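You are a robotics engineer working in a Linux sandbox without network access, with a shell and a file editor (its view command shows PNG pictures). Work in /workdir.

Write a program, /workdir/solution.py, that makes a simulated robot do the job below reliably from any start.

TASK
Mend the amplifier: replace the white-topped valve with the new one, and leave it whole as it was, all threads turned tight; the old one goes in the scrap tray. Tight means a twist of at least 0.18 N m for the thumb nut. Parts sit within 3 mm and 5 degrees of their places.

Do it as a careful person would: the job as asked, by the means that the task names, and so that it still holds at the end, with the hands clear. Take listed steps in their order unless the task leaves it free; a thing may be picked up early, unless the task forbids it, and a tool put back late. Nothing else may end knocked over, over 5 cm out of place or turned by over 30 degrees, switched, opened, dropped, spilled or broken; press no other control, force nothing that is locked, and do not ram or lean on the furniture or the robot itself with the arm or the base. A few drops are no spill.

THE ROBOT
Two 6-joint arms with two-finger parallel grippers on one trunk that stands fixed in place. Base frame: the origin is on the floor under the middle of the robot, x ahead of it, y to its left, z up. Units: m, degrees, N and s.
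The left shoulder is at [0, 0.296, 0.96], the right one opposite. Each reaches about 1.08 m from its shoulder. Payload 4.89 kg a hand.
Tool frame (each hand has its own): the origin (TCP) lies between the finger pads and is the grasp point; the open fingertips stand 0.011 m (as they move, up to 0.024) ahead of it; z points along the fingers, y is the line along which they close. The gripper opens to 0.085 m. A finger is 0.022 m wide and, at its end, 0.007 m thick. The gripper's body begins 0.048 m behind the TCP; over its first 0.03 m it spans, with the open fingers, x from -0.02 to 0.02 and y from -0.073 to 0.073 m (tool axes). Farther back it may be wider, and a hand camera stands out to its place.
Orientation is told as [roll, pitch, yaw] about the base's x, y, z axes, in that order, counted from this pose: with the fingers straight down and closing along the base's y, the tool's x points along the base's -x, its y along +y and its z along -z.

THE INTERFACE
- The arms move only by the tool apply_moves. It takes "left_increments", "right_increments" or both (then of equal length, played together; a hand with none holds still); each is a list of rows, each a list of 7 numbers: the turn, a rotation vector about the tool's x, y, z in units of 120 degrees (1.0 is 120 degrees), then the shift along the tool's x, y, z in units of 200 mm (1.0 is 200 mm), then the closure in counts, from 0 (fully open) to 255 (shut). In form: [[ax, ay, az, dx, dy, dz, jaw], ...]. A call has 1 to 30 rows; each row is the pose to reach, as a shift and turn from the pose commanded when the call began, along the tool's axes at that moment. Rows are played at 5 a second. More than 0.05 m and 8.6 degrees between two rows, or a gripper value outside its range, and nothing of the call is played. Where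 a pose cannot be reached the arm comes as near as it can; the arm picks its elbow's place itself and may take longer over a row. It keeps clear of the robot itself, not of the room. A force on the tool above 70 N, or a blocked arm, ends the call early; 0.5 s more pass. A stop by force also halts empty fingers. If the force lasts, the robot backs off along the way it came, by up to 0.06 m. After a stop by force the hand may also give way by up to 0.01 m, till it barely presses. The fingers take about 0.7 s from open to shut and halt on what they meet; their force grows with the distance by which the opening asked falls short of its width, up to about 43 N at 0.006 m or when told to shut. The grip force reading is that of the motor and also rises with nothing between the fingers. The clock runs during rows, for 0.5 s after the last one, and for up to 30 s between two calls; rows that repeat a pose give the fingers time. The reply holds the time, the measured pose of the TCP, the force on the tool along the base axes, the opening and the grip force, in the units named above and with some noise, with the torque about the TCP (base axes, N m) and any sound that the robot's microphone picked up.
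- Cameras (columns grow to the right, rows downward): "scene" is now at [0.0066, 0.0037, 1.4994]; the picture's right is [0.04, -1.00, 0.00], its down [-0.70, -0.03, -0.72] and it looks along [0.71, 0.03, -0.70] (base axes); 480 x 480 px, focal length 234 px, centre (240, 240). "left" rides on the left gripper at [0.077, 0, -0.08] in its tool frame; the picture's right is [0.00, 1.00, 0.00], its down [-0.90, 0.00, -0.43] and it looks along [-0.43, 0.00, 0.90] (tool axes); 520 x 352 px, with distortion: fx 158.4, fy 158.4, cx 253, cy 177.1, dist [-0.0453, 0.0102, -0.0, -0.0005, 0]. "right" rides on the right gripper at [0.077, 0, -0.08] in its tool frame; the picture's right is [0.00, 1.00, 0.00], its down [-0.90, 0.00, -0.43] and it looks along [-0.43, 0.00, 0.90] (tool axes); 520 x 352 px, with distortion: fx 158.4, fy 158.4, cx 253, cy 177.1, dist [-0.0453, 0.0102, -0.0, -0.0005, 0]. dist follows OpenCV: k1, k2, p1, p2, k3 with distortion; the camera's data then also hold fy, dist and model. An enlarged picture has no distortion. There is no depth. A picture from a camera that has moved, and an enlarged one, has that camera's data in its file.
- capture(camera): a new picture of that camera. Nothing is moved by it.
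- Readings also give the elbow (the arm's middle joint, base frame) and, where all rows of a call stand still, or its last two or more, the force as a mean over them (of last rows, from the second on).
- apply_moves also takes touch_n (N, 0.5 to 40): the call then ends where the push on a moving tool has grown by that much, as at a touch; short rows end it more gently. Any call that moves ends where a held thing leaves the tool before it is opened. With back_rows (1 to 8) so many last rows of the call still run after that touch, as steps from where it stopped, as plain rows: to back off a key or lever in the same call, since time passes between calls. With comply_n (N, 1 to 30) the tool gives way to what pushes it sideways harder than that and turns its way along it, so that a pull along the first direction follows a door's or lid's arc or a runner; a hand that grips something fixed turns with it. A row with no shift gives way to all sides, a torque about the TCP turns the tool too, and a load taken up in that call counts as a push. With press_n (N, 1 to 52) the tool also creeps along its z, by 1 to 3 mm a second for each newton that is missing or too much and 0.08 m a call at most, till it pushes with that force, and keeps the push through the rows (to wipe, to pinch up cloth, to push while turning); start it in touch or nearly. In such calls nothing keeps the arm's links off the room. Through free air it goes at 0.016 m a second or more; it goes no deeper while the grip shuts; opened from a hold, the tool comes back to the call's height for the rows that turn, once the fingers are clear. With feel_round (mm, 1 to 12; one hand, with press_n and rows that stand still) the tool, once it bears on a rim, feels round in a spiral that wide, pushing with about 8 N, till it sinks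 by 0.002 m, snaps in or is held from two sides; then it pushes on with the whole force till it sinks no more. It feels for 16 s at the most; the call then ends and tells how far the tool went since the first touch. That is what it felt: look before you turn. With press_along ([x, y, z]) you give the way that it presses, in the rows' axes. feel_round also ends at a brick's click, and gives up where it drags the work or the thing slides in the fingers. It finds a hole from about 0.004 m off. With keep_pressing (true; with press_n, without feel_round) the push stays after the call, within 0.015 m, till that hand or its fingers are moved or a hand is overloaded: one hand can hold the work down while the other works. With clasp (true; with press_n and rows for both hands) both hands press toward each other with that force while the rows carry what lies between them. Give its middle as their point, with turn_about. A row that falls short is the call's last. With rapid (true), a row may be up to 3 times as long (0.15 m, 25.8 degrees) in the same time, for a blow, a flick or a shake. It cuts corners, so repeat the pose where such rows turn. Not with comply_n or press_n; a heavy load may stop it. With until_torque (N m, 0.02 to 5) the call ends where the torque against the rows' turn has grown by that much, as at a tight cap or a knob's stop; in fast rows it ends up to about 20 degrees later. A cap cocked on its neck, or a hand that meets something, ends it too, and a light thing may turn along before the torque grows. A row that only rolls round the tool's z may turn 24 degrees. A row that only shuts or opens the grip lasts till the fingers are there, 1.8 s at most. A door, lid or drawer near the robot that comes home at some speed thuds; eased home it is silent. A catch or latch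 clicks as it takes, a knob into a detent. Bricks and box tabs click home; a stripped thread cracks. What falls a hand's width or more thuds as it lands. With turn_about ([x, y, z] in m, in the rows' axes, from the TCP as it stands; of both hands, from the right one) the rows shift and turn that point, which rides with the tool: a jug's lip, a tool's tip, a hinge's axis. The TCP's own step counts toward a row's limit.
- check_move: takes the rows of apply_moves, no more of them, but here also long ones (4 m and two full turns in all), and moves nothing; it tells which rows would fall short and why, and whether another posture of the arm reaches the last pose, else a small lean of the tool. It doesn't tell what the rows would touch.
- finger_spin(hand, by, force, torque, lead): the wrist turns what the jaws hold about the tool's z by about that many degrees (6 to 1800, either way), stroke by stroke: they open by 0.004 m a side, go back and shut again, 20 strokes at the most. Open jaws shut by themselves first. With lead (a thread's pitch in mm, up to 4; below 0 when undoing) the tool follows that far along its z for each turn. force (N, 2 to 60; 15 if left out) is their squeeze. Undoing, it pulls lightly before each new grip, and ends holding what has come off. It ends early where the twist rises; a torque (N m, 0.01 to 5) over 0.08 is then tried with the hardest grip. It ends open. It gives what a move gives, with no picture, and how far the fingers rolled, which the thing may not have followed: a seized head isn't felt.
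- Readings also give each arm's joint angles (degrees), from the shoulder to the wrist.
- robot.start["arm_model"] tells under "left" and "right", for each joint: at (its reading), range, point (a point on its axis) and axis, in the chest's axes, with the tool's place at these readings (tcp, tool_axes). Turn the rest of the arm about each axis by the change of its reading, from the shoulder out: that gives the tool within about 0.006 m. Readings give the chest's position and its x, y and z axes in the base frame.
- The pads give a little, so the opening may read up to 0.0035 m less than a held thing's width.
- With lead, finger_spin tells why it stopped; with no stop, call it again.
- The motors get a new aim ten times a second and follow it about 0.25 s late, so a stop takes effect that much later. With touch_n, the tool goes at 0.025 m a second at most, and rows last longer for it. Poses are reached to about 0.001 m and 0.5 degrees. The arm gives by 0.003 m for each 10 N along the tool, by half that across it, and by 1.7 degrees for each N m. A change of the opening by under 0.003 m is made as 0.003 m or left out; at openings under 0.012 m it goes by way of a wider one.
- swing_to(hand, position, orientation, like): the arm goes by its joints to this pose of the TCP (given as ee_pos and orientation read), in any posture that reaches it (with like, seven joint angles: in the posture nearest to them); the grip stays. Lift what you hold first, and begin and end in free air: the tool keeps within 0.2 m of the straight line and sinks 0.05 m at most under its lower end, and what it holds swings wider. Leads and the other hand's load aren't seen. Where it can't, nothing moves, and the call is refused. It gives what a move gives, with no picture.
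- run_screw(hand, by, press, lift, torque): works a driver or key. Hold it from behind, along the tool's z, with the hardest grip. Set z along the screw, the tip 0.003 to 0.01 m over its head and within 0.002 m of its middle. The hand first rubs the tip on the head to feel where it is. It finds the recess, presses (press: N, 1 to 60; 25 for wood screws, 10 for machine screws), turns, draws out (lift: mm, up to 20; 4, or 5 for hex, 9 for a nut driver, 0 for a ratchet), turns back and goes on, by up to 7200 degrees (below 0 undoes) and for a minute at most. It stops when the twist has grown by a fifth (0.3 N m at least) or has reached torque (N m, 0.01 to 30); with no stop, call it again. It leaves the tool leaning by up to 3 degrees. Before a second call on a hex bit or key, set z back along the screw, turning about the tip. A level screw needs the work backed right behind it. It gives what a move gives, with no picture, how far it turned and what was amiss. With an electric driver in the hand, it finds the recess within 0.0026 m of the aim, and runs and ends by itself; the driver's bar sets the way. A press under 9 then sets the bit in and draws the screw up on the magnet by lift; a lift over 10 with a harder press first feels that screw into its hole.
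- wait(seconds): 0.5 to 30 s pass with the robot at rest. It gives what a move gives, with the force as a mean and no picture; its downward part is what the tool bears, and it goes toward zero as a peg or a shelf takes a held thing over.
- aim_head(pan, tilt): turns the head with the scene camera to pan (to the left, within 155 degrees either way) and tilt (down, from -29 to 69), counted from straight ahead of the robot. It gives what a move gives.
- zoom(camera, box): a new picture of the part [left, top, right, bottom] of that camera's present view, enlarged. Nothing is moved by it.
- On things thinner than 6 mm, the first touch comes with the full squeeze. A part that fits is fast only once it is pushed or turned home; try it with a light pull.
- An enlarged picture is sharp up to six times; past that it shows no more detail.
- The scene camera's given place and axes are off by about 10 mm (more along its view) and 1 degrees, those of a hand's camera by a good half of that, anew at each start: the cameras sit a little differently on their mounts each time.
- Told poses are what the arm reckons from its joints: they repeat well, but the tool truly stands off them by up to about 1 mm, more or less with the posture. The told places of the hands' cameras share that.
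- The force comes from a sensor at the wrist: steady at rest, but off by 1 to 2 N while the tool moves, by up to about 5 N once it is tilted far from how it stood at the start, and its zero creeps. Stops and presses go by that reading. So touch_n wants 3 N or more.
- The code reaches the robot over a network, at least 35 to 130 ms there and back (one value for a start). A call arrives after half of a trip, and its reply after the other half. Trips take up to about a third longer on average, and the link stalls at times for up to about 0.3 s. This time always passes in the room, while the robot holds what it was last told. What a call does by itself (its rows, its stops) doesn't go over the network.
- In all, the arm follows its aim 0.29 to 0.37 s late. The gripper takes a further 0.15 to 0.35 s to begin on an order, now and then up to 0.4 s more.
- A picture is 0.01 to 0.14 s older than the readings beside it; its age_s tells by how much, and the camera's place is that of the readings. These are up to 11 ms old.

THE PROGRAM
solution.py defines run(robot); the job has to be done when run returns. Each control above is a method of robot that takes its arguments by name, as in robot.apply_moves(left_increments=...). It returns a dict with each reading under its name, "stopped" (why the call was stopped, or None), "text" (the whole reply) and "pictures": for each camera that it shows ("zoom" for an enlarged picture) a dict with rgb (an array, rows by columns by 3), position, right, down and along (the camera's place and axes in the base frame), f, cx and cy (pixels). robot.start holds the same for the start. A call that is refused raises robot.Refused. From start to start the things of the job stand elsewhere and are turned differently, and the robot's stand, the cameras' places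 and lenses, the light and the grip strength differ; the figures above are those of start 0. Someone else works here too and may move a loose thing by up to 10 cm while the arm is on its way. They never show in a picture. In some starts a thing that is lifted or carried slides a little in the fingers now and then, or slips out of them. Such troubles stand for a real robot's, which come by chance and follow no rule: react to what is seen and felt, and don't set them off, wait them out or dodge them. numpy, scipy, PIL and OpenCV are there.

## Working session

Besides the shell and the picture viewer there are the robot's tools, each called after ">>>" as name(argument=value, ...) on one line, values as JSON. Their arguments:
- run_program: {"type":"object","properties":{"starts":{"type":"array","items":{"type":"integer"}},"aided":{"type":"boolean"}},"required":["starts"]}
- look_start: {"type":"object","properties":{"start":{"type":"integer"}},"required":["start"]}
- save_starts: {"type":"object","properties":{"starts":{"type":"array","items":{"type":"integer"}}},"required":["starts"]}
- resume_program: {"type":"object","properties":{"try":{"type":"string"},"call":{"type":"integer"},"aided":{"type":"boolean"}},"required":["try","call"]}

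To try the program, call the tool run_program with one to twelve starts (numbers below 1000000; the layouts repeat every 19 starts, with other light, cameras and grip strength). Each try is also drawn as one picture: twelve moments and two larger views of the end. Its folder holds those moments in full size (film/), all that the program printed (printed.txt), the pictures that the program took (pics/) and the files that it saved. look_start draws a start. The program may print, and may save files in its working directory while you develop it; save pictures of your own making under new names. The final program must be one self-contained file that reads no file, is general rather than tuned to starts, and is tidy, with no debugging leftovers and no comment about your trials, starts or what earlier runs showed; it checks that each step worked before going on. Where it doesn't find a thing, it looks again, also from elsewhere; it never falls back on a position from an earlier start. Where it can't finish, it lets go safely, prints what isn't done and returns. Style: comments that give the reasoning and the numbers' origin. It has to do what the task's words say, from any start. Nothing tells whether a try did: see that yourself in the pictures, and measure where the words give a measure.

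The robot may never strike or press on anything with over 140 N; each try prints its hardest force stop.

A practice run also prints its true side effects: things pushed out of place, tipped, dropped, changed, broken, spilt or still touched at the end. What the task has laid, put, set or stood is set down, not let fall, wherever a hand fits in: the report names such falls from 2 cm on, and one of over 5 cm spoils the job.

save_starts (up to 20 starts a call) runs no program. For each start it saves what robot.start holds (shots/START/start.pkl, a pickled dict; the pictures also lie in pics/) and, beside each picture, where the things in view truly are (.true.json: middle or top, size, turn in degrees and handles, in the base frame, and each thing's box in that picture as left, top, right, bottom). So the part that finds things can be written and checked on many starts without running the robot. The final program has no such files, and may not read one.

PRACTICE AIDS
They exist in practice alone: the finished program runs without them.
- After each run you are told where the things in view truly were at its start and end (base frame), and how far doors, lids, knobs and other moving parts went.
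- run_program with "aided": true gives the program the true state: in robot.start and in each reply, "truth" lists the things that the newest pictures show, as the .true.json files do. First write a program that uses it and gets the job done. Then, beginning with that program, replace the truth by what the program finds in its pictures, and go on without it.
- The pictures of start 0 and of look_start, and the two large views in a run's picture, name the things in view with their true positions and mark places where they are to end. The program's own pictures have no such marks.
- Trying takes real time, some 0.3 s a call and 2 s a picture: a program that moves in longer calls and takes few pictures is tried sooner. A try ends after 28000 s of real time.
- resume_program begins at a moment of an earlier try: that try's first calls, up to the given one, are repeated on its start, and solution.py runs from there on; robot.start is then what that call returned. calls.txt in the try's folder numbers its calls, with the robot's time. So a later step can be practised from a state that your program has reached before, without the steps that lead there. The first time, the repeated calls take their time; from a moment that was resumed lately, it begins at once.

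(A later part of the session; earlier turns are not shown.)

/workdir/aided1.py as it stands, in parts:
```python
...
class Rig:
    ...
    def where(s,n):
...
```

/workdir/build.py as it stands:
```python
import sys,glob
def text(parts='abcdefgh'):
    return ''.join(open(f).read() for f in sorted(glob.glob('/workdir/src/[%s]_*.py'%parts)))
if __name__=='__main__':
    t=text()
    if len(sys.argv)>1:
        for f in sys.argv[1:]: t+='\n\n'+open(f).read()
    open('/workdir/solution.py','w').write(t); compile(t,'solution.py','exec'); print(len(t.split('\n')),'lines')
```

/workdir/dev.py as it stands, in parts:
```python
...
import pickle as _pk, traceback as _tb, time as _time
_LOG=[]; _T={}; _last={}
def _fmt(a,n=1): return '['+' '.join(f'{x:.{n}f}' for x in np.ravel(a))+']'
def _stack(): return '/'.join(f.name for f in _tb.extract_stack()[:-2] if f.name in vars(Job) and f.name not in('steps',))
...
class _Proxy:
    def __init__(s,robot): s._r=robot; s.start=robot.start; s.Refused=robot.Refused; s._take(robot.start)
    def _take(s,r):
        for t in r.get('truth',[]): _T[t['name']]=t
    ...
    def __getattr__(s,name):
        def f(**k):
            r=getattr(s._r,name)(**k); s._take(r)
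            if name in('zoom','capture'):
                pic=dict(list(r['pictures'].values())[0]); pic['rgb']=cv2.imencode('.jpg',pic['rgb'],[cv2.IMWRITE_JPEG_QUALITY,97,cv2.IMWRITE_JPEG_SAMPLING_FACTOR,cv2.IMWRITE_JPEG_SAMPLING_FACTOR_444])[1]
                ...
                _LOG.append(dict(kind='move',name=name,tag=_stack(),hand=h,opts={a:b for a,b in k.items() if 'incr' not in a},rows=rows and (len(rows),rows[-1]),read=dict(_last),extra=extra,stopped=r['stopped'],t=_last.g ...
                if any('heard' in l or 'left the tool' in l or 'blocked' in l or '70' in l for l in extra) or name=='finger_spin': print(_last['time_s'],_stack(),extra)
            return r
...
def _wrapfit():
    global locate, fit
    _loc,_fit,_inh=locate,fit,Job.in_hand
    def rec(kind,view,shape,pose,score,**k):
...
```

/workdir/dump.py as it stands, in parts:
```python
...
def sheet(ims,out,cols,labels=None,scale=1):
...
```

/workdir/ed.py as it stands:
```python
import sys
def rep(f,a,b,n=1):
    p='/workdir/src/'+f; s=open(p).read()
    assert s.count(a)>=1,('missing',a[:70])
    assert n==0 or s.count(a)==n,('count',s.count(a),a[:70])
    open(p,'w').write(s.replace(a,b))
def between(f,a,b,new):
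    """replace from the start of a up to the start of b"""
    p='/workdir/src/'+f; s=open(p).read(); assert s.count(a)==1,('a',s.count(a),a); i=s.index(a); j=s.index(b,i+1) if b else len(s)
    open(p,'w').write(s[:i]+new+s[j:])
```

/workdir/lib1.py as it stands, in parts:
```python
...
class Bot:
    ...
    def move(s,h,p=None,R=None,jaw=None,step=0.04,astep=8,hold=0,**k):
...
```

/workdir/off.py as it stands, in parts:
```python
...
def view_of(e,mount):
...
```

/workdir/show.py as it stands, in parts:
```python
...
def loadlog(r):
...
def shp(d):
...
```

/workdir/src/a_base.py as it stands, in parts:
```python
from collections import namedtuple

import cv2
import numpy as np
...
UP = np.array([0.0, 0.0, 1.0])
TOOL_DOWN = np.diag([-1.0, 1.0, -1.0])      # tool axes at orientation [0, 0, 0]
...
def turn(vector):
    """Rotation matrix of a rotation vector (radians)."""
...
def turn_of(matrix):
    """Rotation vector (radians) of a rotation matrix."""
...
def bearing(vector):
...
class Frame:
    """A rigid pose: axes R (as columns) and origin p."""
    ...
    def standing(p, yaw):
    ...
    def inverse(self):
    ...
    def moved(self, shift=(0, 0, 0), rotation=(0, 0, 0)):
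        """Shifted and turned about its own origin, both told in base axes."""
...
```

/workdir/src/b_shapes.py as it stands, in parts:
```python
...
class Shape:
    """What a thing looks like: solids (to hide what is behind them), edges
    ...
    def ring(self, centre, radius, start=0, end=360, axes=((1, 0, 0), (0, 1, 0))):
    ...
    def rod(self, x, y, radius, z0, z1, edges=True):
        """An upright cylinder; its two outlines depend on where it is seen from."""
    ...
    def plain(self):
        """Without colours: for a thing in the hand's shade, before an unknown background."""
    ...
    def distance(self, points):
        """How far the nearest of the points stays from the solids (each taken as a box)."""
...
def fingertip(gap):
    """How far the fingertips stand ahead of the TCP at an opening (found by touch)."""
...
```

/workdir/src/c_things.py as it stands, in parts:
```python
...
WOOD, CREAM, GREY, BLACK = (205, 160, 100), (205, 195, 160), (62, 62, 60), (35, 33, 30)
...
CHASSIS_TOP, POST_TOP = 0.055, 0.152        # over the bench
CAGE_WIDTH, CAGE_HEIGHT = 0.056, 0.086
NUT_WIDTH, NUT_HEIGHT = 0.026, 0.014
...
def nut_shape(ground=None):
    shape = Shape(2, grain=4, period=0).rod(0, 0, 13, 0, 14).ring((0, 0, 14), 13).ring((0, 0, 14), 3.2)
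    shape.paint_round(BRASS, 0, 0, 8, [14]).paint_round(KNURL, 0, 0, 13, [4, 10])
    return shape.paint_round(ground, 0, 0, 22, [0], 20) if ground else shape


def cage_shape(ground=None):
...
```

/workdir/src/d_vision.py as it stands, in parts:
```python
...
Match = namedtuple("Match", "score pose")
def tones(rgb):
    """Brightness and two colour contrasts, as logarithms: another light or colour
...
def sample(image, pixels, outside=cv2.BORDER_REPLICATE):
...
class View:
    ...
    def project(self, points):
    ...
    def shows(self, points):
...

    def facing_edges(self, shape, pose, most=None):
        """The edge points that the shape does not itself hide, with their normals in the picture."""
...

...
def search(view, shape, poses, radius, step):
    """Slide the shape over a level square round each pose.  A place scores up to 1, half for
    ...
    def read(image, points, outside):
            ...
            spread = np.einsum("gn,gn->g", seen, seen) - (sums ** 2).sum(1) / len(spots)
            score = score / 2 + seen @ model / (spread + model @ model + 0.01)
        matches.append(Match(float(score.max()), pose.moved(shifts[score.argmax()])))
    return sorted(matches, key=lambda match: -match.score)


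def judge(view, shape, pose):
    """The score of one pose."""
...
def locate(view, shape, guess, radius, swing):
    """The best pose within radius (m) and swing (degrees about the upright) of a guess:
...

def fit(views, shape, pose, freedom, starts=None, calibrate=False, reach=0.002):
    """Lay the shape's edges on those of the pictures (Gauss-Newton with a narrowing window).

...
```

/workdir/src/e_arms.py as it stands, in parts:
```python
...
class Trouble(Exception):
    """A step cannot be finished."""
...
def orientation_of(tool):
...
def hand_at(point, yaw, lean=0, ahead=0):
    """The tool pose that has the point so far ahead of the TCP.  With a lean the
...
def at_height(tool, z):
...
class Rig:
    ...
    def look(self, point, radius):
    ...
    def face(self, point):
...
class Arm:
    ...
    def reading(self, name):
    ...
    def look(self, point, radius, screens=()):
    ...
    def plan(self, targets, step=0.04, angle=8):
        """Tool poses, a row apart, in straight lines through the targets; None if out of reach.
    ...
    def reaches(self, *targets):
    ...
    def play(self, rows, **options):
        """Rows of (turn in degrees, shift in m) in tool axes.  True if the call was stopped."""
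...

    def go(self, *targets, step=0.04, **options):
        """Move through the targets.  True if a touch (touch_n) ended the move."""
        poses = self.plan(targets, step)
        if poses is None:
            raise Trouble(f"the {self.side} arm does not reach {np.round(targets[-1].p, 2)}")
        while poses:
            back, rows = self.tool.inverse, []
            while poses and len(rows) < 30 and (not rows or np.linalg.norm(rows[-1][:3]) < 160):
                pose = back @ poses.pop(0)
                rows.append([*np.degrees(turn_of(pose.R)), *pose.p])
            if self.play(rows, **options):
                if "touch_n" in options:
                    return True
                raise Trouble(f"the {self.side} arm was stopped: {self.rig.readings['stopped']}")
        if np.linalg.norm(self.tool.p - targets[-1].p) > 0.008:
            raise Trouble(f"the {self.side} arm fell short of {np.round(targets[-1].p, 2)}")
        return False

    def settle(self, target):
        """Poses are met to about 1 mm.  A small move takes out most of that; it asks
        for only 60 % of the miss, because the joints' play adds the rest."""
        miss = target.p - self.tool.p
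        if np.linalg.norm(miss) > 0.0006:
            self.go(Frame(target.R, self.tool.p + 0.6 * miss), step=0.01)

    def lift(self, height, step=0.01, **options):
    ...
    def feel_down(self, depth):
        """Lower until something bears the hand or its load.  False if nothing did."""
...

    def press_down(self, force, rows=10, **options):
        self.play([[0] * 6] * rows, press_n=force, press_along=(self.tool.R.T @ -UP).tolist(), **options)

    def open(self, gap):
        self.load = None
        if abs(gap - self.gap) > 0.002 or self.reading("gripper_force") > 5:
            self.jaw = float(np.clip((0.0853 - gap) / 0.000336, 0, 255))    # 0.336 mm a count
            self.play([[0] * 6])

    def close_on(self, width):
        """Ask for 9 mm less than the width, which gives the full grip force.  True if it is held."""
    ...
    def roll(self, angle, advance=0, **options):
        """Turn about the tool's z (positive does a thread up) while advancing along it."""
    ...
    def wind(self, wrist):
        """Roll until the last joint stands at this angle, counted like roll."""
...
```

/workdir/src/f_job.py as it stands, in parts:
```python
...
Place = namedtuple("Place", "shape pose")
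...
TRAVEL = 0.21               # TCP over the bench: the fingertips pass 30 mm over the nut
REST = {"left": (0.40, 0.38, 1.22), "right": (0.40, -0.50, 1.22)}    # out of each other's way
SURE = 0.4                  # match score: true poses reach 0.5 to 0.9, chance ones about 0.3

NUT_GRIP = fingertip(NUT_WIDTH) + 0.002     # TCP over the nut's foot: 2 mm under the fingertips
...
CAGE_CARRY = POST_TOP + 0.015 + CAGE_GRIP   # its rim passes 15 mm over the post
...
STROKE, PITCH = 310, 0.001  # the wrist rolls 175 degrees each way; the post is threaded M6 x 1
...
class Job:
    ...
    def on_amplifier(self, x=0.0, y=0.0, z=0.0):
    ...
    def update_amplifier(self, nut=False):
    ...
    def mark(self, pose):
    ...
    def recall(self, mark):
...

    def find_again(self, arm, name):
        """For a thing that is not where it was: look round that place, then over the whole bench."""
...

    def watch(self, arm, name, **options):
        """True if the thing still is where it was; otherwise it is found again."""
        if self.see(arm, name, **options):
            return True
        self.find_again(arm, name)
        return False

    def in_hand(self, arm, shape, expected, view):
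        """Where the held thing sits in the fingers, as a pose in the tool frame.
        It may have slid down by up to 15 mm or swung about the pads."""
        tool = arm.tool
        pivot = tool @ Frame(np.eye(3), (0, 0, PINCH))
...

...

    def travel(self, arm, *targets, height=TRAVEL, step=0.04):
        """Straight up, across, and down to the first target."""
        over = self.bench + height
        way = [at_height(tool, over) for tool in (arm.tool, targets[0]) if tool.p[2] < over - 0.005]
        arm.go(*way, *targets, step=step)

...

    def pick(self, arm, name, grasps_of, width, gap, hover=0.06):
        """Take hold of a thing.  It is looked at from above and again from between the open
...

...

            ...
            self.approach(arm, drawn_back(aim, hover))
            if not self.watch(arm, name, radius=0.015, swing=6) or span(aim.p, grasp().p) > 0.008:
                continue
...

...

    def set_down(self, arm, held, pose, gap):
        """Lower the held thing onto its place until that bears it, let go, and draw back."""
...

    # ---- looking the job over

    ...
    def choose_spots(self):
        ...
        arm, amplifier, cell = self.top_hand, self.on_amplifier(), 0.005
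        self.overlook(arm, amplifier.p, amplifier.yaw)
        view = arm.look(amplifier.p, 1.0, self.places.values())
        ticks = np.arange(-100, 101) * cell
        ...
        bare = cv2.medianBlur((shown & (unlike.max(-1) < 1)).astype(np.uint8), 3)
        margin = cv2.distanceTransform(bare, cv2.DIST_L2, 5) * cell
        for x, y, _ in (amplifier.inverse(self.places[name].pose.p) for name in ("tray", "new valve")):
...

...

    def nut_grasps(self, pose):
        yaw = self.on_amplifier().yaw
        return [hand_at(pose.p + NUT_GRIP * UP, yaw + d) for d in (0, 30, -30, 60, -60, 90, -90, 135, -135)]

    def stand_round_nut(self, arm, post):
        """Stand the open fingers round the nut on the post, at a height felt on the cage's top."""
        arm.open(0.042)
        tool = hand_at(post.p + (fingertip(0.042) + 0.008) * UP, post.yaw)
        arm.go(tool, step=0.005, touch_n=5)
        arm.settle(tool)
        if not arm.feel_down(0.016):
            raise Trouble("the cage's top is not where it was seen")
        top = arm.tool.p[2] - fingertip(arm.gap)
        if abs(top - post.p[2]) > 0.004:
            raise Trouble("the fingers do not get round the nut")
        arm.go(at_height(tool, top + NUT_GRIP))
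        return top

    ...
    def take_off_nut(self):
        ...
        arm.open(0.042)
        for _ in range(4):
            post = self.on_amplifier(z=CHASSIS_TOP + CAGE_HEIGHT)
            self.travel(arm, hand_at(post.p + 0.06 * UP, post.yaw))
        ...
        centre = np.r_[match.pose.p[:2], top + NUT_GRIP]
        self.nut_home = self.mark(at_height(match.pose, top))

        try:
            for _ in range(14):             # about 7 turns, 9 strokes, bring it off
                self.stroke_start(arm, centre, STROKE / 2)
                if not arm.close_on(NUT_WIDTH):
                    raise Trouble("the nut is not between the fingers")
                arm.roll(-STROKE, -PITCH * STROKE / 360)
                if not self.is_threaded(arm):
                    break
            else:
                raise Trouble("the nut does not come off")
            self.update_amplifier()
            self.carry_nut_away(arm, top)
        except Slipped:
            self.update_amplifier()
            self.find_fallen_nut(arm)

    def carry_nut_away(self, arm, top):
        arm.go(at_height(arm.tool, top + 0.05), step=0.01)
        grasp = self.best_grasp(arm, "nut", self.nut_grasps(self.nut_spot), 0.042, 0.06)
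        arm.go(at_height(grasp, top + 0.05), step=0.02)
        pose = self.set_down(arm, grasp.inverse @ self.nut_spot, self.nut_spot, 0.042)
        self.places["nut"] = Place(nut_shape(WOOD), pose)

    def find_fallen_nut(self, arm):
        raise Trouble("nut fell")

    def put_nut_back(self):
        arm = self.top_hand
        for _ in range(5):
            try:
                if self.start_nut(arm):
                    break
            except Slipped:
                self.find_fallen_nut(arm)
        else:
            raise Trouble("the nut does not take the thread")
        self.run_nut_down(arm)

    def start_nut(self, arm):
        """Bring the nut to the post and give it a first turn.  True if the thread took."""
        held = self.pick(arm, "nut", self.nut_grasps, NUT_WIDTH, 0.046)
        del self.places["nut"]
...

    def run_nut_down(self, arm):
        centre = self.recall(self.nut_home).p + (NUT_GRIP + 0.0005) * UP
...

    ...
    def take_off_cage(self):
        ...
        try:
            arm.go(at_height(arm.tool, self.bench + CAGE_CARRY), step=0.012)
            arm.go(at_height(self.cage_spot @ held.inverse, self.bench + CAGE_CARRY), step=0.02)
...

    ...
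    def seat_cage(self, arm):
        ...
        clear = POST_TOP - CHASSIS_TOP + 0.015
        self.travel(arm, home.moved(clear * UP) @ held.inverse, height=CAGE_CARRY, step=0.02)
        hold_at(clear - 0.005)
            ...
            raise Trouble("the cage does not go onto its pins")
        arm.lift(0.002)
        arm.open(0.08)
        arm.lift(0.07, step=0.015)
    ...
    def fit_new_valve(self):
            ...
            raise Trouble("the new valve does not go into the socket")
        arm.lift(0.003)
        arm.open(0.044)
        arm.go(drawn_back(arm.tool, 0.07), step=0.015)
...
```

```bash
cd /workdir; for s in 0 1 2; do echo == $s; python3 show.py 016_start$s all | cut -c1-200 | tail -8; done; echo == 5;  python3 show.py 016_start5 all | cut -c1-190 | tail -24
```

```text
== 0
70 111.1 is_threaded r n6 [732.4 -169.1 1019.6] [0.0 0.1 164.6] F[-0.7 -3.7 0.5] Tz0.03 g24.0/42 {'touch_n': 4} STOP 
71 112.5 stroke_start r n1 [732.4 -167.7 1019.8] [0.0 0.1 164.6] F[0.0 0.1 0.5] Tz0.0 g36.9/0   
72 116.0 stroke_start r n14 [732.3 -167.7 1019.7] [-0.2 0.0 -145.3] F[-0.4 -0.4 0.1] Tz0.0 g36.9/0   
73 116.9 stroke_start r n1 [732.3 -167.7 1018.5] [-0.2 0.0 -145.1] F[-0.4 -0.4 0.4] Tz-0.01 g36.9/0   
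74 118.9 take_off_nut r n1 [732.8 -168.5 1018.9] [-0.2 0.0 -145.1] F[-0.1 -0.3 0.6] Tz0.0 g24.0/41   
75 122.3 take_off_nut r n14 [733.0 -168.6 1019.5] [0.0 0.3 165.1] F[0.1 -2.7 0.0] Tz0.01 g24.0/41   
76 124.2 is_threaded r n6 [732.4 -167.9 1028.9] [0.0 0.3 164.9] F[-0.4 0.1 -0.3] Tz-0.01 g24.0/41 {'touch_n': 4}  
77 125.4 carry_nut_away r n2 [732.3 -168.1 1042.0] [0.0 0.3 164.9] F[-0.1 -0.1 0.1] Tz0.0 g13.2/0  STOP ['stopped in row 2 (right hand): the held thing left the tool; the commanded pose is now the mea
== 1
72 109.6 stroke_start r n1 [611.2 -170.6 1018.7] [0.0 0.1 166.4] F[0.3 -1.0 -0.7] Tz-0.02 g37.2/0   
73 113.0 stroke_start r n14 [610.9 -170.8 1019.0] [0.0 0.1 -143.6] F[-0.7 -0.3 -0.1] Tz-0.01 g37.2/0   
74 113.9 stroke_start r n1 [611.1 -171.0 1018.0] [0.0 0.1 -143.4] F[-0.5 -0.3 0.5] Tz0.0 g37.2/0   
75 115.9 take_off_nut r n1 [611.2 -171.0 1018.1] [0.0 0.1 -143.4] F[-0.4 -0.5 0.4] Tz-0.01 g24.9/22   
76 119.3 take_off_nut r n14 [611.5 -170.8 1018.8] [0.1 -0.1 166.8] F[2.7 -1.0 0.1] Tz0.0 g24.1/20   
77 121.4 is_threaded r n6 [611.2 -170.8 1027.5] [0.1 -0.2 166.6] F[-0.1 -0.1 -0.1] Tz-0.01 g24.1/20 {'touch_n': 4} STOP 
78 122.4 carry_nut_away r n2 [611.3 -172.0 1040.5] [0.1 -0.2 166.5] F[-0.3 -0.3 -0.9] Tz-0.01 g24.1/20   
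79 127.2 carry_nut_away r n21 [692.8 -479.7 1040.2] [0.4 -0.1 5.1] F[-0.2 0.0 0.0] Tz-0.01 g17.9/0  STOP ['heard: thud', 'stopped in row 21 (right hand): the held thing left the tool; the commanded po
== 2
74 121.7 stroke_start r n1 [616.0 -144.6 1017.9] [0.1 -0.1 -140.9] F[-0.1 -0.2 -0.1] Tz-0.01 g37.3/0   
75 123.8 take_off_nut r n1 [616.1 -145.1 1018.1] [-0.1 0.0 -141.0] F[0.7 -0.1 -0.1] Tz-0.05 g24.8/20   
76 127.4 take_off_nut r n14 [616.5 -144.7 1018.7] [0.1 -0.1 168.9] F[0.6 -0.2 -0.2] Tz-0.03 g24.1/18   
77 129.3 is_threaded r n6 [616.8 -144.5 1029.0] [0.1 0.0 168.9] F[0.1 0.0 -1.1] Tz-0.04 g24.1/18 {'touch_n': 4}  
78 130.5 carry_nut_away r n2 [616.8 -144.8 1039.9] [0.1 -0.1 168.9] F[0.1 -0.3 -1.6] Tz-0.02 g24.1/18   
79 135.2 carry_nut_away r n20 [504.6 -291.9 1039.3] [0.2 -0.3 12.4] F[0.5 0.4 -1.0] Tz-0.02 g24.1/18   
80 137.6 carry_nut_away/set_down r n8 [504.5 -292.4 897.4] [-0.2 0.0 12.5] F[0.3 0.3 -0.1] Tz-0.01 g24.1/19   
81 141.6 carry_nut_away/set_down r n16 [504.6 -292.8 867.7] [-0.2 0.0 12.5] F[0.6 0.3 -0.4] Tz0.0 g24.1/18 {'touch_n': 3.5}  
== 5
141 237.8 fit_new_valve/pick/watch/see LOC l r0.015 s=0.74 d[-12.5 1.6 0.6] -0.2 tilt0.0 new valv err[-1.1 -0.2 -7.8] 0.1 tt0
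142 239.0 pick/approach l n1 [568.7 160.3 979.5] [-0.2 -34.7 -38.9] F[1.2 0.8 0.8] Tz-0.12 g49.9/0   
144 239.0 fit_new_valve/pick/watch/see LOC l r0.015 s=0.72 d[0.0 -0.0 0.2] -0.1 tilt0.0 new valv err[-1.0 -0.3 -7.6] 0.0 tt0
145 240.2 pick l n1 [573.3 156.5 971.6] [0.2 -35.0 -39.1] F[1.3 0.7 1.2] Tz-0.09 g49.9/0   
146 243.2 pick l n11 [595.0 137.4 930.4] [0.2 -35.0 -39.1] F[1.2 0.6 1.2] Tz-0.11 g49.9/0 {'touch_n': 5}  
148 243.2 fit_new_valve/pick/see LOC l r0.008 s=0.73 d[-0.3 0.2 -0.1] 0.1 tilt0.0 new valv err[-1.3 -0.1 -7.7] 0.1 tt0
149 244.4 pick l n1 [595.9 138.6 930.2] [-0.2 -35.4 -38.9] F[1.3 0.3 1.1] Tz-0.07 g49.9/0   
150 246.6 pick l n1 [595.9 138.7 930.3] [-0.2 -35.4 -38.9] F[1.5 0.4 1.4] Tz-0.06 g29.1/34   
151 248.6 fit_new_valve l n6 [595.6 138.6 955.2] [-0.2 -35.3 -38.9] F[1.3 0.6 0.0] Tz-0.13 g29.1/34   
152 252.4 fit_new_valve l n15 [615.8 -21.5 999.3] [-0.1 -34.8 -1.6] F[0.9 0.0 0.5] Tz0.0 g29.1/34   
154 252.4 fit_new_valve INH l r s=0.75 d[0.2 -0.2 -1.1] -0.1 tilt1.7 new valv err[0.0 0.1 -0.9] 0.2 tt1
156 252.4 fit_new_valve/see LOC l r0.008 s=0.65 d[0.1 -0.4 -0.4] 0.1 tilt0.0 guitar a err[-0.6 -1.2 0.2] 0.2 tt0
157 254.3 fit_new_valve l n3 [612.5 -20.7 986.8] [-0.5 -36.4 -1.3] F[1.4 0.0 0.4] Tz0.02 g29.1/34   
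158 255.3 fit_new_valve l n1 [612.5 -20.4 985.6] [-1.1 -36.4 -0.9] F[1.2 0.1 0.3] Tz0.0 g29.1/34   
160 255.3 fit_new_valve INH l r s=0.77 d[-0.3 -0.3 0.9] -0.1 tilt0.3 new valv err[0.4 -1.2 0.5] 0.3 tt1
162 255.3 fit_new_valve/see LOC l r0.008 s=0.66 d[0.3 -0.2 -0.2] -0.0 tilt0.0 guitar a err[-0.3 -1.4 -0.1] 0.2 tt0
163 256.9 fit_new_valve l n2 [614.2 -20.4 980.6] [-1.2 -36.4 -1.4] F[1.5 -0.1 0.6] Tz0.01 g29.1/34   
164 257.9 fit_new_valve l n1 [614.3 -21.5 980.4] [-0.6 -35.8 -1.2] F[1.1 -0.2 0.6] Tz0.02 g29.1/34   
165 259.5 fit_new_valve l n11 [613.6 -21.2 975.2] [-0.5 -35.8 -1.3] F[0.8 0.8 0.8] Tz-0.02 g29.1/34 {'touch_n': 3.5} STOP 
166 263.1 fit_new_valve l n14 [613.6 -20.9 963.1] [-0.7 -36.4 -1.1] F[0.1 2.4 22.8] Tz0.04 g29.1/34 {'press_n': 24}  ['heard: snap']
168 263.1 fit_new_valve INH l r s=0.69 d[-0.7 0.4 -0.1] -0.2 tilt0.7 new valv err[-0.1 -0.9 -0.1] 0.1 tt1
169 264.3 fit_new_valve l n1 [613.7 -20.9 963.1] [-0.7 -36.3 -1.1] F[0.4 1.6 17.3] Tz0.06 g29.1/34   
170 266.3 fit_new_valve l n1 [613.8 -20.9 963.1] [-0.6 -36.2 -1.1] F[1.4 0.0 1.1] Tz0.0 g43.9/0   
171 268.1 fit_new_valve l n5 [573.1 -19.6 1010.7] [-0.7 -35.8 -1.0] F[1.6 -0.2 0.2] Tz0.03 g43.9/0   
```

```bash
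cd /workdir && cat > t2.py <<'E'
exec(open('show.py').read().split("if __name__")[0])
ims=[];ims2=[]
for r in sys.argv[1:]:
    L=loadlog(r)
    e=[x for x in L if x['kind']=='pic' and 'choose_spots' in x['tag']][0]
    la=[x for x in L if x['kind']=='locate' and 'calibrate' in x['tag']][0:4][-1]
    mount=([x for x in L if x['kind']=='locate' and 'take_off_nut' in x['tag']] or [la])[0]['mount']
    amplifier=Frame(la['R'],la['p']); amplifier.p[2]=.85; view=view_of(e,mount); view.screens.append((shp(la['shape']),amplifier))
    cell=0.005
    ticks = np.arange(-100, 101) * cell
    local = np.stack(np.meshgrid(ticks, ticks, [0.0], indexing="ij"), -1)[:, :, 0]
    points = amplifier(local.reshape(-1, 3))
    rgb=sample(view.smooth, view.project(points).reshape(201, 201, 2))
    tone = tones(rgb)
    shown = view.shows(points).reshape(201, 201)
    beside = shown & (np.abs(local[..., 0]) < 0.08) & (np.abs(local[..., 1]) < 0.22)
    unlike = np.abs(tone - np.median(tone[beside], axis=0)) / (0.9, 0.35, 0.45)
    print(r,np.median(tone[beside], axis=0), 'floor',np.median(tone[55:62,30:70].reshape(-1,3),axis=0))
    bare = cv2.medianBlur((shown & (unlike.max(-1) < 1)).astype(np.uint8), 3)
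    im=rgb.astype(np.uint8); im2=im.copy(); im2[bare==0]//=4
    ims.append(cv2.resize(im[::-1,::-1],(300,300))); ims2.append(cv2.resize(im2[::-1,::-1],(300,300)))
sheet(ims+ims2,'/workdir/v/a.png',len(ims),['']*20,1)
E
python3 t2.py 016_start2 016_start3 016_start5 016_start7 016_start9
```

```text
016_start2 [5.1095 0.458  0.7819] floor [4.9243 0.2128 0.3446]
016_start3 [5.1255 0.6076 0.9217] floor [5.1603 0.2468 0.2546]
016_start5 [5.1077 0.5725 0.9474] floor [5.1108 0.2619 0.3726]
016_start7 [5.1255 0.5114 0.9433] floor [5.1619 0.1966 0.3181]
016_start9 [5.2543 0.5468 0.9314] floor [5.0762 0.2596 0.3842]
```

View /workdir/v/a.png

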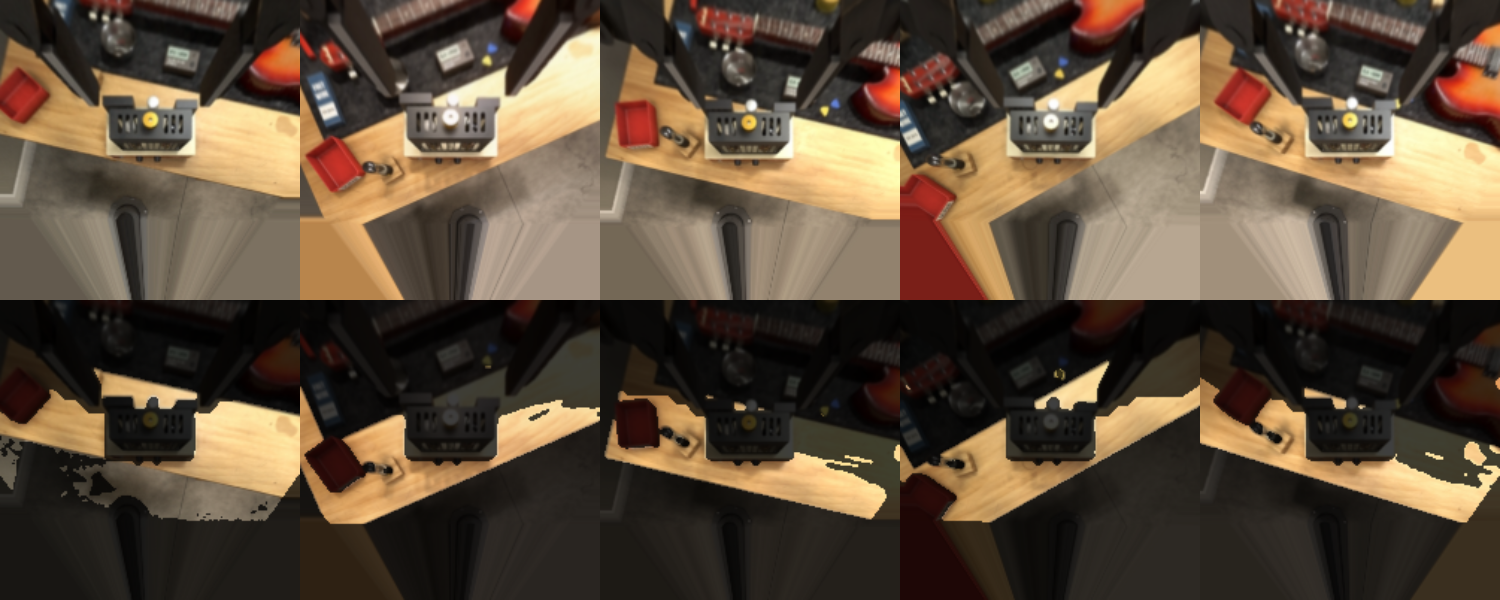

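```bash
cd /workdir && cat > p1.py <<'E'
from ed import *
# ---- arms
between('e_arms.py','    def go(self','    def settle','''    def go(self, *targets, step=0.04, **options):
        """Move through the targets.  True if a touch (touch_n) ended the move.  Rows count from the
        commanded pose, which a load may have parted from the true one: a miss is made up once."""
        for targets in (targets, targets[-1:]):
            poses = self.plan(targets, step)
            if poses is None:
                raise Trouble(f"the {self.side} arm does not reach {np.round(targets[-1].p, 2)}")
            while poses:
                back, rows = self.tool.inverse, []
                while poses and len(rows) < 30 and (not rows or np.linalg.norm(rows[-1][:3]) < 168):
                    pose = back @ poses.pop(0)
                    rows.append([*np.degrees(turn_of(pose.R)), *pose.p])
                if self.play(rows, **options):
                    if "touch_n" in options:
                        return True
                    raise Trouble(f"the {self.side} arm was stopped: {self.rig.readings['stopped']}")
            miss = np.linalg.norm(self.tool.p - targets[-1].p)
            if miss < 0.004:
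                return False
            if abs(self.reading("ft_force")).max() > 10:
                break
        raise Trouble(f"the {self.side} arm fell short of {np.round(targets[-1].p, 2)}")

''')
between('e_arms.py','    def press_down','    def open(','''    def press_down(self, force, rows=10, **options):
        """Push for so many rows, then take the push off again: the arm gives 0.3 mm for each newton."""
        down = self.tool.R.T @ -UP
        self.play([[0] * 6] * rows, press_n=force, press_along=down.tolist(), **options)
        self.play([[0, 0, 0, *(-0.0003 * force * down)]])

''')
rep('f_job.py',"        arm.lift(0.002)\n","")
rep('f_job.py',"        arm.lift(0.003)\n","")
# ---- spots
between('f_job.py',"        self.overlook(arm, amplifier.p, amplifier.yaw)\n        view = arm.look(amplifier.p, 1.0","        margin = cv2.distanceTransform",'''        arm.open(0.042)                     # nearly shut, the fingers hide little of the bench
        self.overlook(arm, amplifier((0.02, -0.1, 0)), amplifier.yaw)
        view = arm.look(amplifier.p, 1.0, self.places.values())
        ticks = np.arange(-100, 101) * cell
        local = np.stack(np.meshgrid(ticks, ticks, [0.0], indexing="ij"), -1)[:, :, 0]
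        points = amplifier(local.reshape(-1, 3))
        colours, shown = sample(view.smooth, view.project(points).reshape(201, 201, 2)), view.shows(points).reshape(201, 201)
        tone = tones(colours)
        wood = np.median(tone[shown & (np.abs(local[..., 0]) < 0.08) & (np.abs(local[..., 1]) < 0.22)], axis=0)
        warm = tone[..., 1:].sum(-1) > 0.72 * wood[1:].sum()        # the grey floor has under half of wood's warmth
        glaring = (colours[..., 0] > 240) & (tone[..., 2] > 0.5 * wood[2])
        bare = shown & (warm | glaring) & ((tone - wood) / (-0.9, 0.35, 0.45) < 1).all(-1)    # not dark, red or yellow
        bare = cv2.medianBlur(bare.astype(np.uint8), 5)
''')
# ---- the nut
rep('c_things.py',"Shape(2, grain=4, period=0).rod(0, 0, 13, 0, 14).ring((0, 0, 14), 13).ring((0, 0, 14), 3.2)","Shape(2, grain=4, period=0).rod(0, 0, 13, 0, 14).ring((0, 0, 14), 13).ring((0, 0, 14), 3.2)\n    shape.ring((0, 0, 0), 13).ring((0, 0, 0), 3.2)")
rep('d_vision.py','''def fit(views,''','''def resolve(views, shape, guesses, radius):
    """The best pose of a thing that may lie any way: each guess is slid over each view,
    and the three most promising are then fitted to all views at once."""
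    leads = [[search(view, shape, [guess], radius, shape.grain / 2) for view in views] for guess in guesses]
    leads = sorted(([matches[0] for matches in lead] for lead in leads if all(lead)),
                   key=lambda lead: -sum(match.score for match in lead))
    results = [Match(0.0, guesses[0])]
    for lead in leads[:3]:
        starts = [match.pose for match in lead]
        pose = fit(views, shape, starts[0], (0.01, 15), starts, reach=shape.grain / 2).pose
        results.append(Match(np.mean([judge(view, shape, pose) for view in views]), pose))
    return max(results, key=lambda match: match.score)


def fit(views,''')
between('f_job.py','    def nut_grasps','    def stand_round_nut','''    def nut_grasps(self, pose):
        """Across its rim, with the fingertips 2 mm over what it lies on.  A nut that leans or
        stands is taken from the side it tips to, so that the hand can turn it level."""
        tilt, centre = np.radians(pose.tilt), pose((0, 0, NUT_HEIGHT / 2))
        rise = (NUT_WIDTH * np.sin(tilt) + NUT_HEIGHT * abs(np.cos(tilt))) / 2
        if pose.tilt < 12:
            yaws = self.on_amplifier().yaw + np.array([0, 30, -30, 60, -60, 90, -90, 120, -120, 150, -150, 180])
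            ways = [(yaw, lean) for lean in (0, 15, 30) for yaw in yaws]
        else:
            tips = bearing(pose.R[:, 2])
            ways = [(tips + 180, lean) for lean in (0, 15, 30) if pose.tilt - lean < 65]
            ways += [(tips, -lean) for lean in (0, 15, 30, 45) if pose.tilt - lean < 30 or pose.tilt + lean < 65]
        depths = [(rise - 0.002 - 0.011 * abs(np.sin(np.radians(lean)))) / np.cos(np.radians(lean)) for _, lean in ways]
        return [hand_at(centre, yaw, lean, fingertip(NUT_WIDTH) - depth) for (yaw, lean), depth in zip(ways, depths)]

''')
between('f_job.py','''        self.nut_home = self.mark(at_height(match.pose, top))''','    def run_nut_down','''
        try:
            for _ in range(14):             # about 7 turns, 9 strokes, bring it off
                self.stroke_start(arm, centre, STROKE / 2)
                if not arm.close_on(NUT_WIDTH):
                    raise Trouble("the nut is not between the fingers")
                arm.roll(-STROKE, -PITCH * STROKE / 360)
                self.nut_home = self.mark(Frame.standing(centre - NUT_GRIP * UP, orientation_of(arm.tool)[2]))
                if not self.is_threaded(arm):
                    break
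            else:
                raise Trouble("the nut does not come off")
            self.update_amplifier()
            self.park_nut(arm, Frame(TOOL_DOWN, (0, 0, NUT_GRIP - 0.005)))
        except Slipped:
            self.update_amplifier()
            self.recover_nut(arm)

    def park_nut(self, arm, held):
        yaw = self.on_amplifier().yaw
        poses = [Frame.standing(self.nut_spot.p, yaw + d) for d in (0, 30, -30, 60, -60, 90, -90, 135, -135, 180)]
        tool = self.best_grasp(arm, "nut", [pose @ held.inverse for pose in poses], 0.042, 0.06)
        self.carry(arm, tool.moved(0.015 * UP), POST_TOP + 0.008 + fingertip(NUT_WIDTH))
        self.places["nut"] = Place(nut_shape(WOOD), self.set_down(arm, held, 0.042))

    def recover_nut(self, arm):
        """After a fall: find the nut, and lay it flat on its spot again."""
        for _ in range(4):
            self.places["nut"] = Place(nut_shape().plain(), self.find_fallen_nut(arm))
            try:
                held = self.pick(arm, "nut", self.nut_grasps, NUT_WIDTH, 0.042, again=self.find_fallen_nut)
                return self.park_nut(arm, held)
            except Slipped:
                continue
        raise Trouble("the nut keeps slipping out")

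    def find_fallen_nut(self, arm):
        """It lies on the bench, the chassis or the cage: at a point just over one of these,
        that shows as brass from all sides that see it.  A closer look tells how it lies."""
        near, yaw, views = arm.tool.p, self.on_amplifier().yaw, []
        arm.open(0.042)
        for shift in ((0, 0, 0), (0.1, 0.15, 0), (0.1, -0.15, 0)):
            self.overlook(arm, near + self.on_amplifier().R @ shift, yaw)
            views.append(arm.look(near, 1.0, self.others("nut")))
        ticks = np.arange(-0.45, 0.45, 0.004)
        levels = self.bench + np.array([0, CHASSIS_TOP, CHASSIS_TOP + CAGE_HEIGHT])
        points = np.stack(np.meshgrid(near[0] + ticks, near[1] + ticks, levels + 0.01), -1)
        votes = sum(view.votes_for_brass(points.reshape(-1, 3)) for view in views).reshape(points.shape[:3])
        votes = cv2.GaussianBlur(votes, (0, 0), 1.5) - 1.5 * cv2.GaussianBlur(np.maximum(votes, 0), (0, 0), 6)
        for _ in range(5):
            best = points[np.unravel_index(votes.argmax(), votes.shape)]
            votes[np.linalg.norm(points - best, axis=-1) < 0.03] = -9
            guesses = []
            for tilt in np.radians([0, 25, 50, 70, 90]):
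                rise = (NUT_WIDTH * np.sin(tilt) + NUT_HEIGHT * np.cos(tilt)) / 2
                for way in range(0, 360, 20) if tilt else [0]:
                    middle = Frame.standing(best + (rise - 0.01) * UP, way) @ Frame(turn((0, tilt, 0)), (0, 0, 0))
                    guesses.append(middle @ Frame(np.eye(3), -NUT_HEIGHT / 2 * UP))
            match = resolve(self.look_round(arm, best, 0.04, "nut"), nut_shape().plain(), guesses, 0.012)
            if match.score > SURE_BY_EDGES:
                return match.pose
        raise Trouble("the fallen nut is not to be seen")

    def put_nut_back(self):
        arm = self.top_hand
        for _ in range(5):
            try:
                return self.start_nut(arm) or self.run_nut_down(arm)
            except Slipped:
                self.recover_nut(arm)
        raise Trouble("the nut keeps slipping out")

    def start_nut(self, arm):
        """Bring the nut to the post, with the wrist wound back, and turn it until the thread takes."""
        held = self.pick(arm, "nut", self.nut_grasps, NUT_WIDTH, 0.046)
        del self.places["nut"]
        post = at_height(self.recall(self.nut_home), self.bench + POST_TOP)
        level = held.R.T @ Frame.standing((0, 0, 0), 0).R
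        over = hand_at(post.p + (NUT_GRIP + 0.008) * UP, post.yaw)
        self.carry(arm, over, over.p[2] - self.bench)
        for _ in range(4):
            held = self.in_hand(arm, nut_shape().plain(), held, arm.look(arm.tool(held.p), 0.03)) or held
            tool = hand_at(post.p, orientation_of(arm.tool)[2])
            tool = tool.moved(0.003 * UP - tool.R @ held.p)
            arm.go(tool, step=0.005)
            arm.settle(tool)
            arm.feel_down(0.014)
            arm.roll(STROKE, press_n=4, until_torque=0.2, turn_about=[*held.p[:2].tolist(), 0])
            if self.is_threaded(arm):
                return
            arm.feel_down(0.014)
            if arm.tool(held.p)[2] < post.p[2] - 0.0025:    # safe on the post's plain tip: grip it further round
                self.stroke_start(arm, arm.tool.p, 0)
                arm.close_on(NUT_WIDTH)
            arm.lift(0.012)
            arm.wind(-STROKE / 2)
        raise Trouble("the nut does not take the thread")

''')
rep('f_job.py',"        level = held.R.T @ Frame.standing((0, 0, 0), 0).R\n","")
rep('f_job.py',"        arm.open(0.042)\n        for _ in range(4):\n            post = self.on_amplifier(z=CHASSIS_TOP + CAGE_HEIGHT)","        for _ in range(4):\n            post = self.on_amplifier(z=CHASSIS_TOP + CAGE_HEIGHT)")
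rep('d_vision.py','''    def facing_edges(self''','''    def votes_for_brass(self, points):
        """1 where a point shows as brass, -1 where it shows otherwise, 0 where it is hidden.
        Brass is yellower (2.3 to 3) than wood (1.0), and not as red as the guitar's orange."""
        pixels = np.clip(self.project(points), 0, self.size - 1).astype(int)
        _, red, yellow = tones(self.smooth[pixels[:, 1], pixels[:, 0]]).T
        return self.shows(points) * np.where((yellow > 1.6) & (red < 0.55 * yellow), 1.0, -1.0)

    def facing_edges(self''')
rep('f_job.py',"SURE = 0.4  ","SURE_BY_EDGES = 0.55        # the same without colours: true poses reach 0.65 to 0.9\nSURE = 0.4  ")
between('f_job.py','    def find_again','    def in_hand','''    def look_round(self, arm, point, radius, name):
        """Two near views of a point, from sides as far apart as the arm allows."""
        views, yaws = [], []
        for yaw in bearing(point - arm.pivots[0]) + np.array([40, -40, 0, 80, -80]):
            tool = hand_at(np.r_[point[:2], self.bench + TRAVEL], yaw)
            if len(views) < 2 and arm.reaches(tool):
                self.travel(arm, tool)
                view = arm.look(point, radius, self.others(name))
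                views += [view] if view.shows(point[None])[0] else []
        if not views:
            raise Trouble(f"the {name} has gone out of reach")
        return views

    def find_again(self, arm, name):
        """For a thing that is not where it was: look round that place, then over the whole bench."""
        shape, pose = self.places[name]
        self.overlook(arm, pose.p, self.on_amplifier().yaw)
        if self.see(arm, name, 0.13, 40):
            return
        self.rest(arm)
        self.rig.face(pose.p)
        match = locate(self.rig.look(pose.p, 0.45), shape, pose, 0.4, 180)
        self.places[name] = Place(shape, match.pose)
        self.overlook(arm, match.pose.p, self.on_amplifier().yaw)
        if not self.see(arm, name, 0.04, 180):
            raise Trouble(f"the {name} is not to be seen")

    def watch(self, arm, name, again=None, **options):
        """True if the thing still is where it was; otherwise it is found again."""
        if self.see(arm, name, **options):
            return True
        if again:
            self.places[name] = Place(self.places[name].shape, again(arm))
        else:
            self.find_again(arm, name)
        return False

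''')
rep('f_job.py',"def pick(self, arm, name, grasps_of, width, gap, hover=0.06):","def pick(self, arm, name, grasps_of, width, gap, hover=0.06, again=None):")
rep('f_job.py',"self.watch(arm, name, radius=0.015, swing=6)","self.watch(arm, name, again, radius=0.015, swing=6)")
between('f_job.py','    def set_down','    # ---- looking the job over','''    def carry(self, arm, tool, height):
        """In one steady move and no higher than needed, so that what slips out does not fall far."""
        over = max(self.bench + height, arm.tool.p[2])
        arm.go(at_height(arm.tool, over), at_height(tool, over), tool, step=0.025)

    def set_down(self, arm, held, gap):
        """Lower the held thing until the bench bears it, let go, and draw back.  Returns where it stands."""
        if not arm.feel_down(0.025):
            raise Trouble("nothing bears what is being set down")
        pose = arm.tool @ held
        arm.open(gap)
        arm.lift(0.06, step=0.015)
        return Frame.standing(np.r_[pose.p[:2], self.bench], pose.yaw)

''')
between('f_job.py',"            arm.go(at_height(arm.tool, self.bench + CAGE_CARRY), step=0.012)","        except Slipped:\n            self.find_fallen_cage(arm)\n        self.rest","""            self.carry(arm, self.cage_spot.moved(0.015 * UP) @ held.inverse, CAGE_CARRY)
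            self.places["cage"] = Place(cage_shape(WOOD), self.set_down(arm, held, 0.08))
""")
rep('f_job.py',"self.travel(arm, home.moved(clear * UP) @ held.inverse, height=CAGE_CARRY, step=0.02)","self.carry(arm, home.moved(clear * UP) @ held.inverse, CAGE_CARRY)")
rep('f_job.py',"    def travel(self, arm, *targets, height=TRAVEL, step=0.04):","    def travel(self, arm, *targets):")
rep('f_job.py',"        over = self.bench + height\n        way = [at_height(tool, over)","        over = self.bench + TRAVEL\n        way = [at_height(tool, over)")
rep('f_job.py',"arm.go(*way, *targets, step=step)","arm.go(*way, *targets)")
E
python3 p1.py && python3 - <<'E'
s=open('/workdir/dev.py').read()
s=s.replace("""            r=getattr(s._r,name)(**k); s._take(r)
""","""            if name=='apply_moves': k=s._inject(k)
            r=getattr(s._r,name)(**k); s._take(r)
""")
s=s.replace("""    def _take(s,r):""","""    def _inject(s,k):
        # test aid: open the fingers once on the way, to practise the recoveries
        h='left' if 'left_increments' in k else 'right'; rows=k[h+'_increments']
        if not hasattr(s,'_plan'):
            rng=np.random.default_rng(int(s.start['pictures']['scene']['rgb'].sum())+SEED); s._plan=[[INJECT[rng.integers(len(INJECT))],rng.uniform(0.05,0.95)]] if INJECT else []
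        for p in s._plan:
            if all(w in _stack() for w in p[0].split()) and len(rows)>=8 and _last[h+'_gripper_force']>10 and 'touch_n' not in k and 'press_n' not in k:
                s._plan.remove(p); n=int(p[1]*len(rows)); rows=[list(x) for x in rows[:n+4]]; j=rows[0][6]
                rows+=[list(rows[-1]) for _ in range(n+9-len(rows))]
                for x in rows[n:n+4]: x[6]=max(j-55,0)
                print('INJECT',p[0],n,'of',len(k[h+'_increments'])); return dict(k,**{h+'_increments':rows[:30]})
        return k
    def _take(s,r):""")
s=s.replace("_LOG=[];","exec(open('/workdir/inject.py').read()) if False else None\n_LOG=[];").replace("exec(open('/workdir/inject.py').read()) if False else None\n","")
s=s.replace("global locate, fit\n","global locate, fit, resolve\n    _res=resolve\n    def res(views,shape,guesses,radius):\n        m=_res(views,shape,guesses,radius); rec('locate',views[-1],shape,m.pose,m.score,guess=(guesses[0].R,guesses[0].p),radius='res',swing=0); return m\n    resolve=res\n")
s=s.replace("""                if any('heard' in l or 'left the tool' in l or 'blocked' in l or '70' in l for l in extra) or name=='finger_spin': print(_last['time_s'],_stack(),extra)""",
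"""                if any(('heard' in l and l not in('heard: pop','heard: snap')) or 'left the tool' in l or 'blocked' in l or '70 N' in l for l in extra): print(_last['time_s'],_stack()[-50:],[l[:75] for l in extra])""")
open('/workdir/dev.py','w').write(s)
E
echo "INJECT=[];SEED=0" > inj.py; python3 build.py inj.py dev.py
```

```text
1512 lines
```

```bash
cd /workdir && cat > p1.py <<'E'
from ed import *
rep('f_job.py',"SURE_BY_EDGES = 0.55        # the same without colours: true poses reach 0.65 to 0.9\n","")
rep('f_job.py',"SURE_BY_EDGES","SURE")
rep('d_vision.py',"""            score = score / 2 + seen @ model / (spread + model @ model + 0.01)
""","""            score = score / 2 + seen @ model / (spread + model @ model + 0.01)
        else:
            score -= 0.15                   # edges alone match better by chance
""")
rep('f_job.py',"ways += [(tips, -lean) for lean in (0, 15, 30, 45) if pose.tilt - lean < 30 or pose.tilt + lean < 65]","ways += [(tips, lean) for lean in (0, 30) if not 30 < pose.tilt + lean < 115]")
rep('f_job.py',"arm.go(at_height(arm.tool, over), at_height(tool, over), tool, step=0.025)","arm.go(*[at_height(arm.tool, over)] * 2, *[at_height(tool, over)] * 2, tool, step=0.025)")
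between('f_job.py',"            self.park_nut(arm, Frame(TOOL_DOWN","    def find_fallen_nut",'''            return self.park_nut(arm, Frame(TOOL_DOWN, (0, 0, NUT_GRIP - 0.005)))
        except Slipped:
            self.update_amplifier()
        for _ in range(4):
            self.find_nut(arm)
            pose = self.places["nut"].pose
            aside = cage_shape().distance(self.cage_spot.inverse(pose.p[None])) > 0.05
            if pose.tilt < 12 and pose.p[2] < self.bench + 0.01 and aside:
                return
            with suppress(Slipped):
                return self.park_nut(arm, self.pick(arm, "nut", self.nut_grasps, NUT_WIDTH, 0.046))
        raise Trouble("the nut keeps slipping out")

    def park_nut(self, arm, held):
        """Lay the held nut flat on its spot.  Its two faces are alike."""
        if held.R[2, 2] > 0:
            held = held @ Frame(TOOL_DOWN, NUT_HEIGHT * UP)
        held = Frame(turn((0, np.arctan2(-held.R[0, 2], -held.R[2, 2]), 0)) @ TOOL_DOWN, held.p)
        yaws = self.on_amplifier().yaw + np.array([0, 30, -30, 60, -60, 90, -90, 135, -135, 180])
        tool = self.best_grasp(arm, "nut", [Frame.standing(self.nut_spot.p, yaw) @ held.inverse for yaw in yaws], 0.042, 0.06)
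        self.carry(arm, tool.moved(0.016 * UP), POST_TOP + 0.008 + fingertip(NUT_WIDTH))
        self.places["nut"] = Place(nut_shape(WOOD), self.set_down(arm, held, 0.042))

''')
rep('f_job.py',"def find_fallen_nut(self, arm):","def find_nut(self, arm):")
rep('f_job.py',"""                return match.pose
        raise Trouble("the fallen nut is not to be seen")""","""                self.places["nut"] = Place(nut_shape().plain(), match.pose)
                return
        raise Trouble("the nut is not to be seen")""")
between('f_job.py',"    def put_nut_back","        post = at_height(self.recall",'''    def put_nut_back(self):
        arm = self.top_hand
        for _ in range(8):
            try:
                held = self.pick(arm, "nut", self.nut_grasps, NUT_WIDTH, 0.046)
                if held.R[2, 2] > -0.97:    # not square in the fingers: lay it flat and take it anew
                    self.park_nut(arm, held)
                    continue
                del self.places["nut"]
                self.start_nut(arm, held)
                return self.run_nut_down(arm)
            except Slipped:
                self.find_nut(arm)
        raise Trouble("the nut keeps slipping out")

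    def start_nut(self, arm, held):
        """Bring the nut to the post, with the wrist wound back, and turn it until the thread takes."""
''')
between('f_job.py',"    def watch(self","    def in_hand",'''    def watch(self, arm, name, **options):
        """True if the thing still is where it was; otherwise it is found again."""
        if self.see(arm, name, **options):
            return True
        if name == "nut":
            self.find_nut(arm)
        else:
            self.find_again(arm, name)
        return False

''')
rep('f_job.py',"hover=0.06, again=None):","hover=0.06):")
rep('f_job.py',"self.watch(arm, name, again, radius","self.watch(arm, name, radius")
rep('a_base.py',"from collections import namedtuple\n","from collections import namedtuple\nfrom contextlib import suppress\n")
E
python3 p1.py && echo "INJECT=['park_nut','start_nut'];SEED=0" > inj.py; python3 build.py inj.py dev.py; python3 - <<'E'
exec(open('/workdir/off.py').read())
for th in (0,20,-60,30):
    tool=hand_at(np.zeros(3),10,th); held=tool.inverse@Frame.standing((0,0,0),77)
    h2=Frame(turn((0, np.arctan2(-held.R[0, 2], -held.R[2, 2]), 0)) @ TOOL_DOWN, held.p)
    print(th, orientation_of(Frame.standing((0,0,0),10)@h2.inverse))
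E
```

```text
1519 lines
0 [ 0.  0. 10.]
20 [  0. -20.  10.]
-60 [ 0. 60. 10.]
30 [  0. -30.  10.]
```

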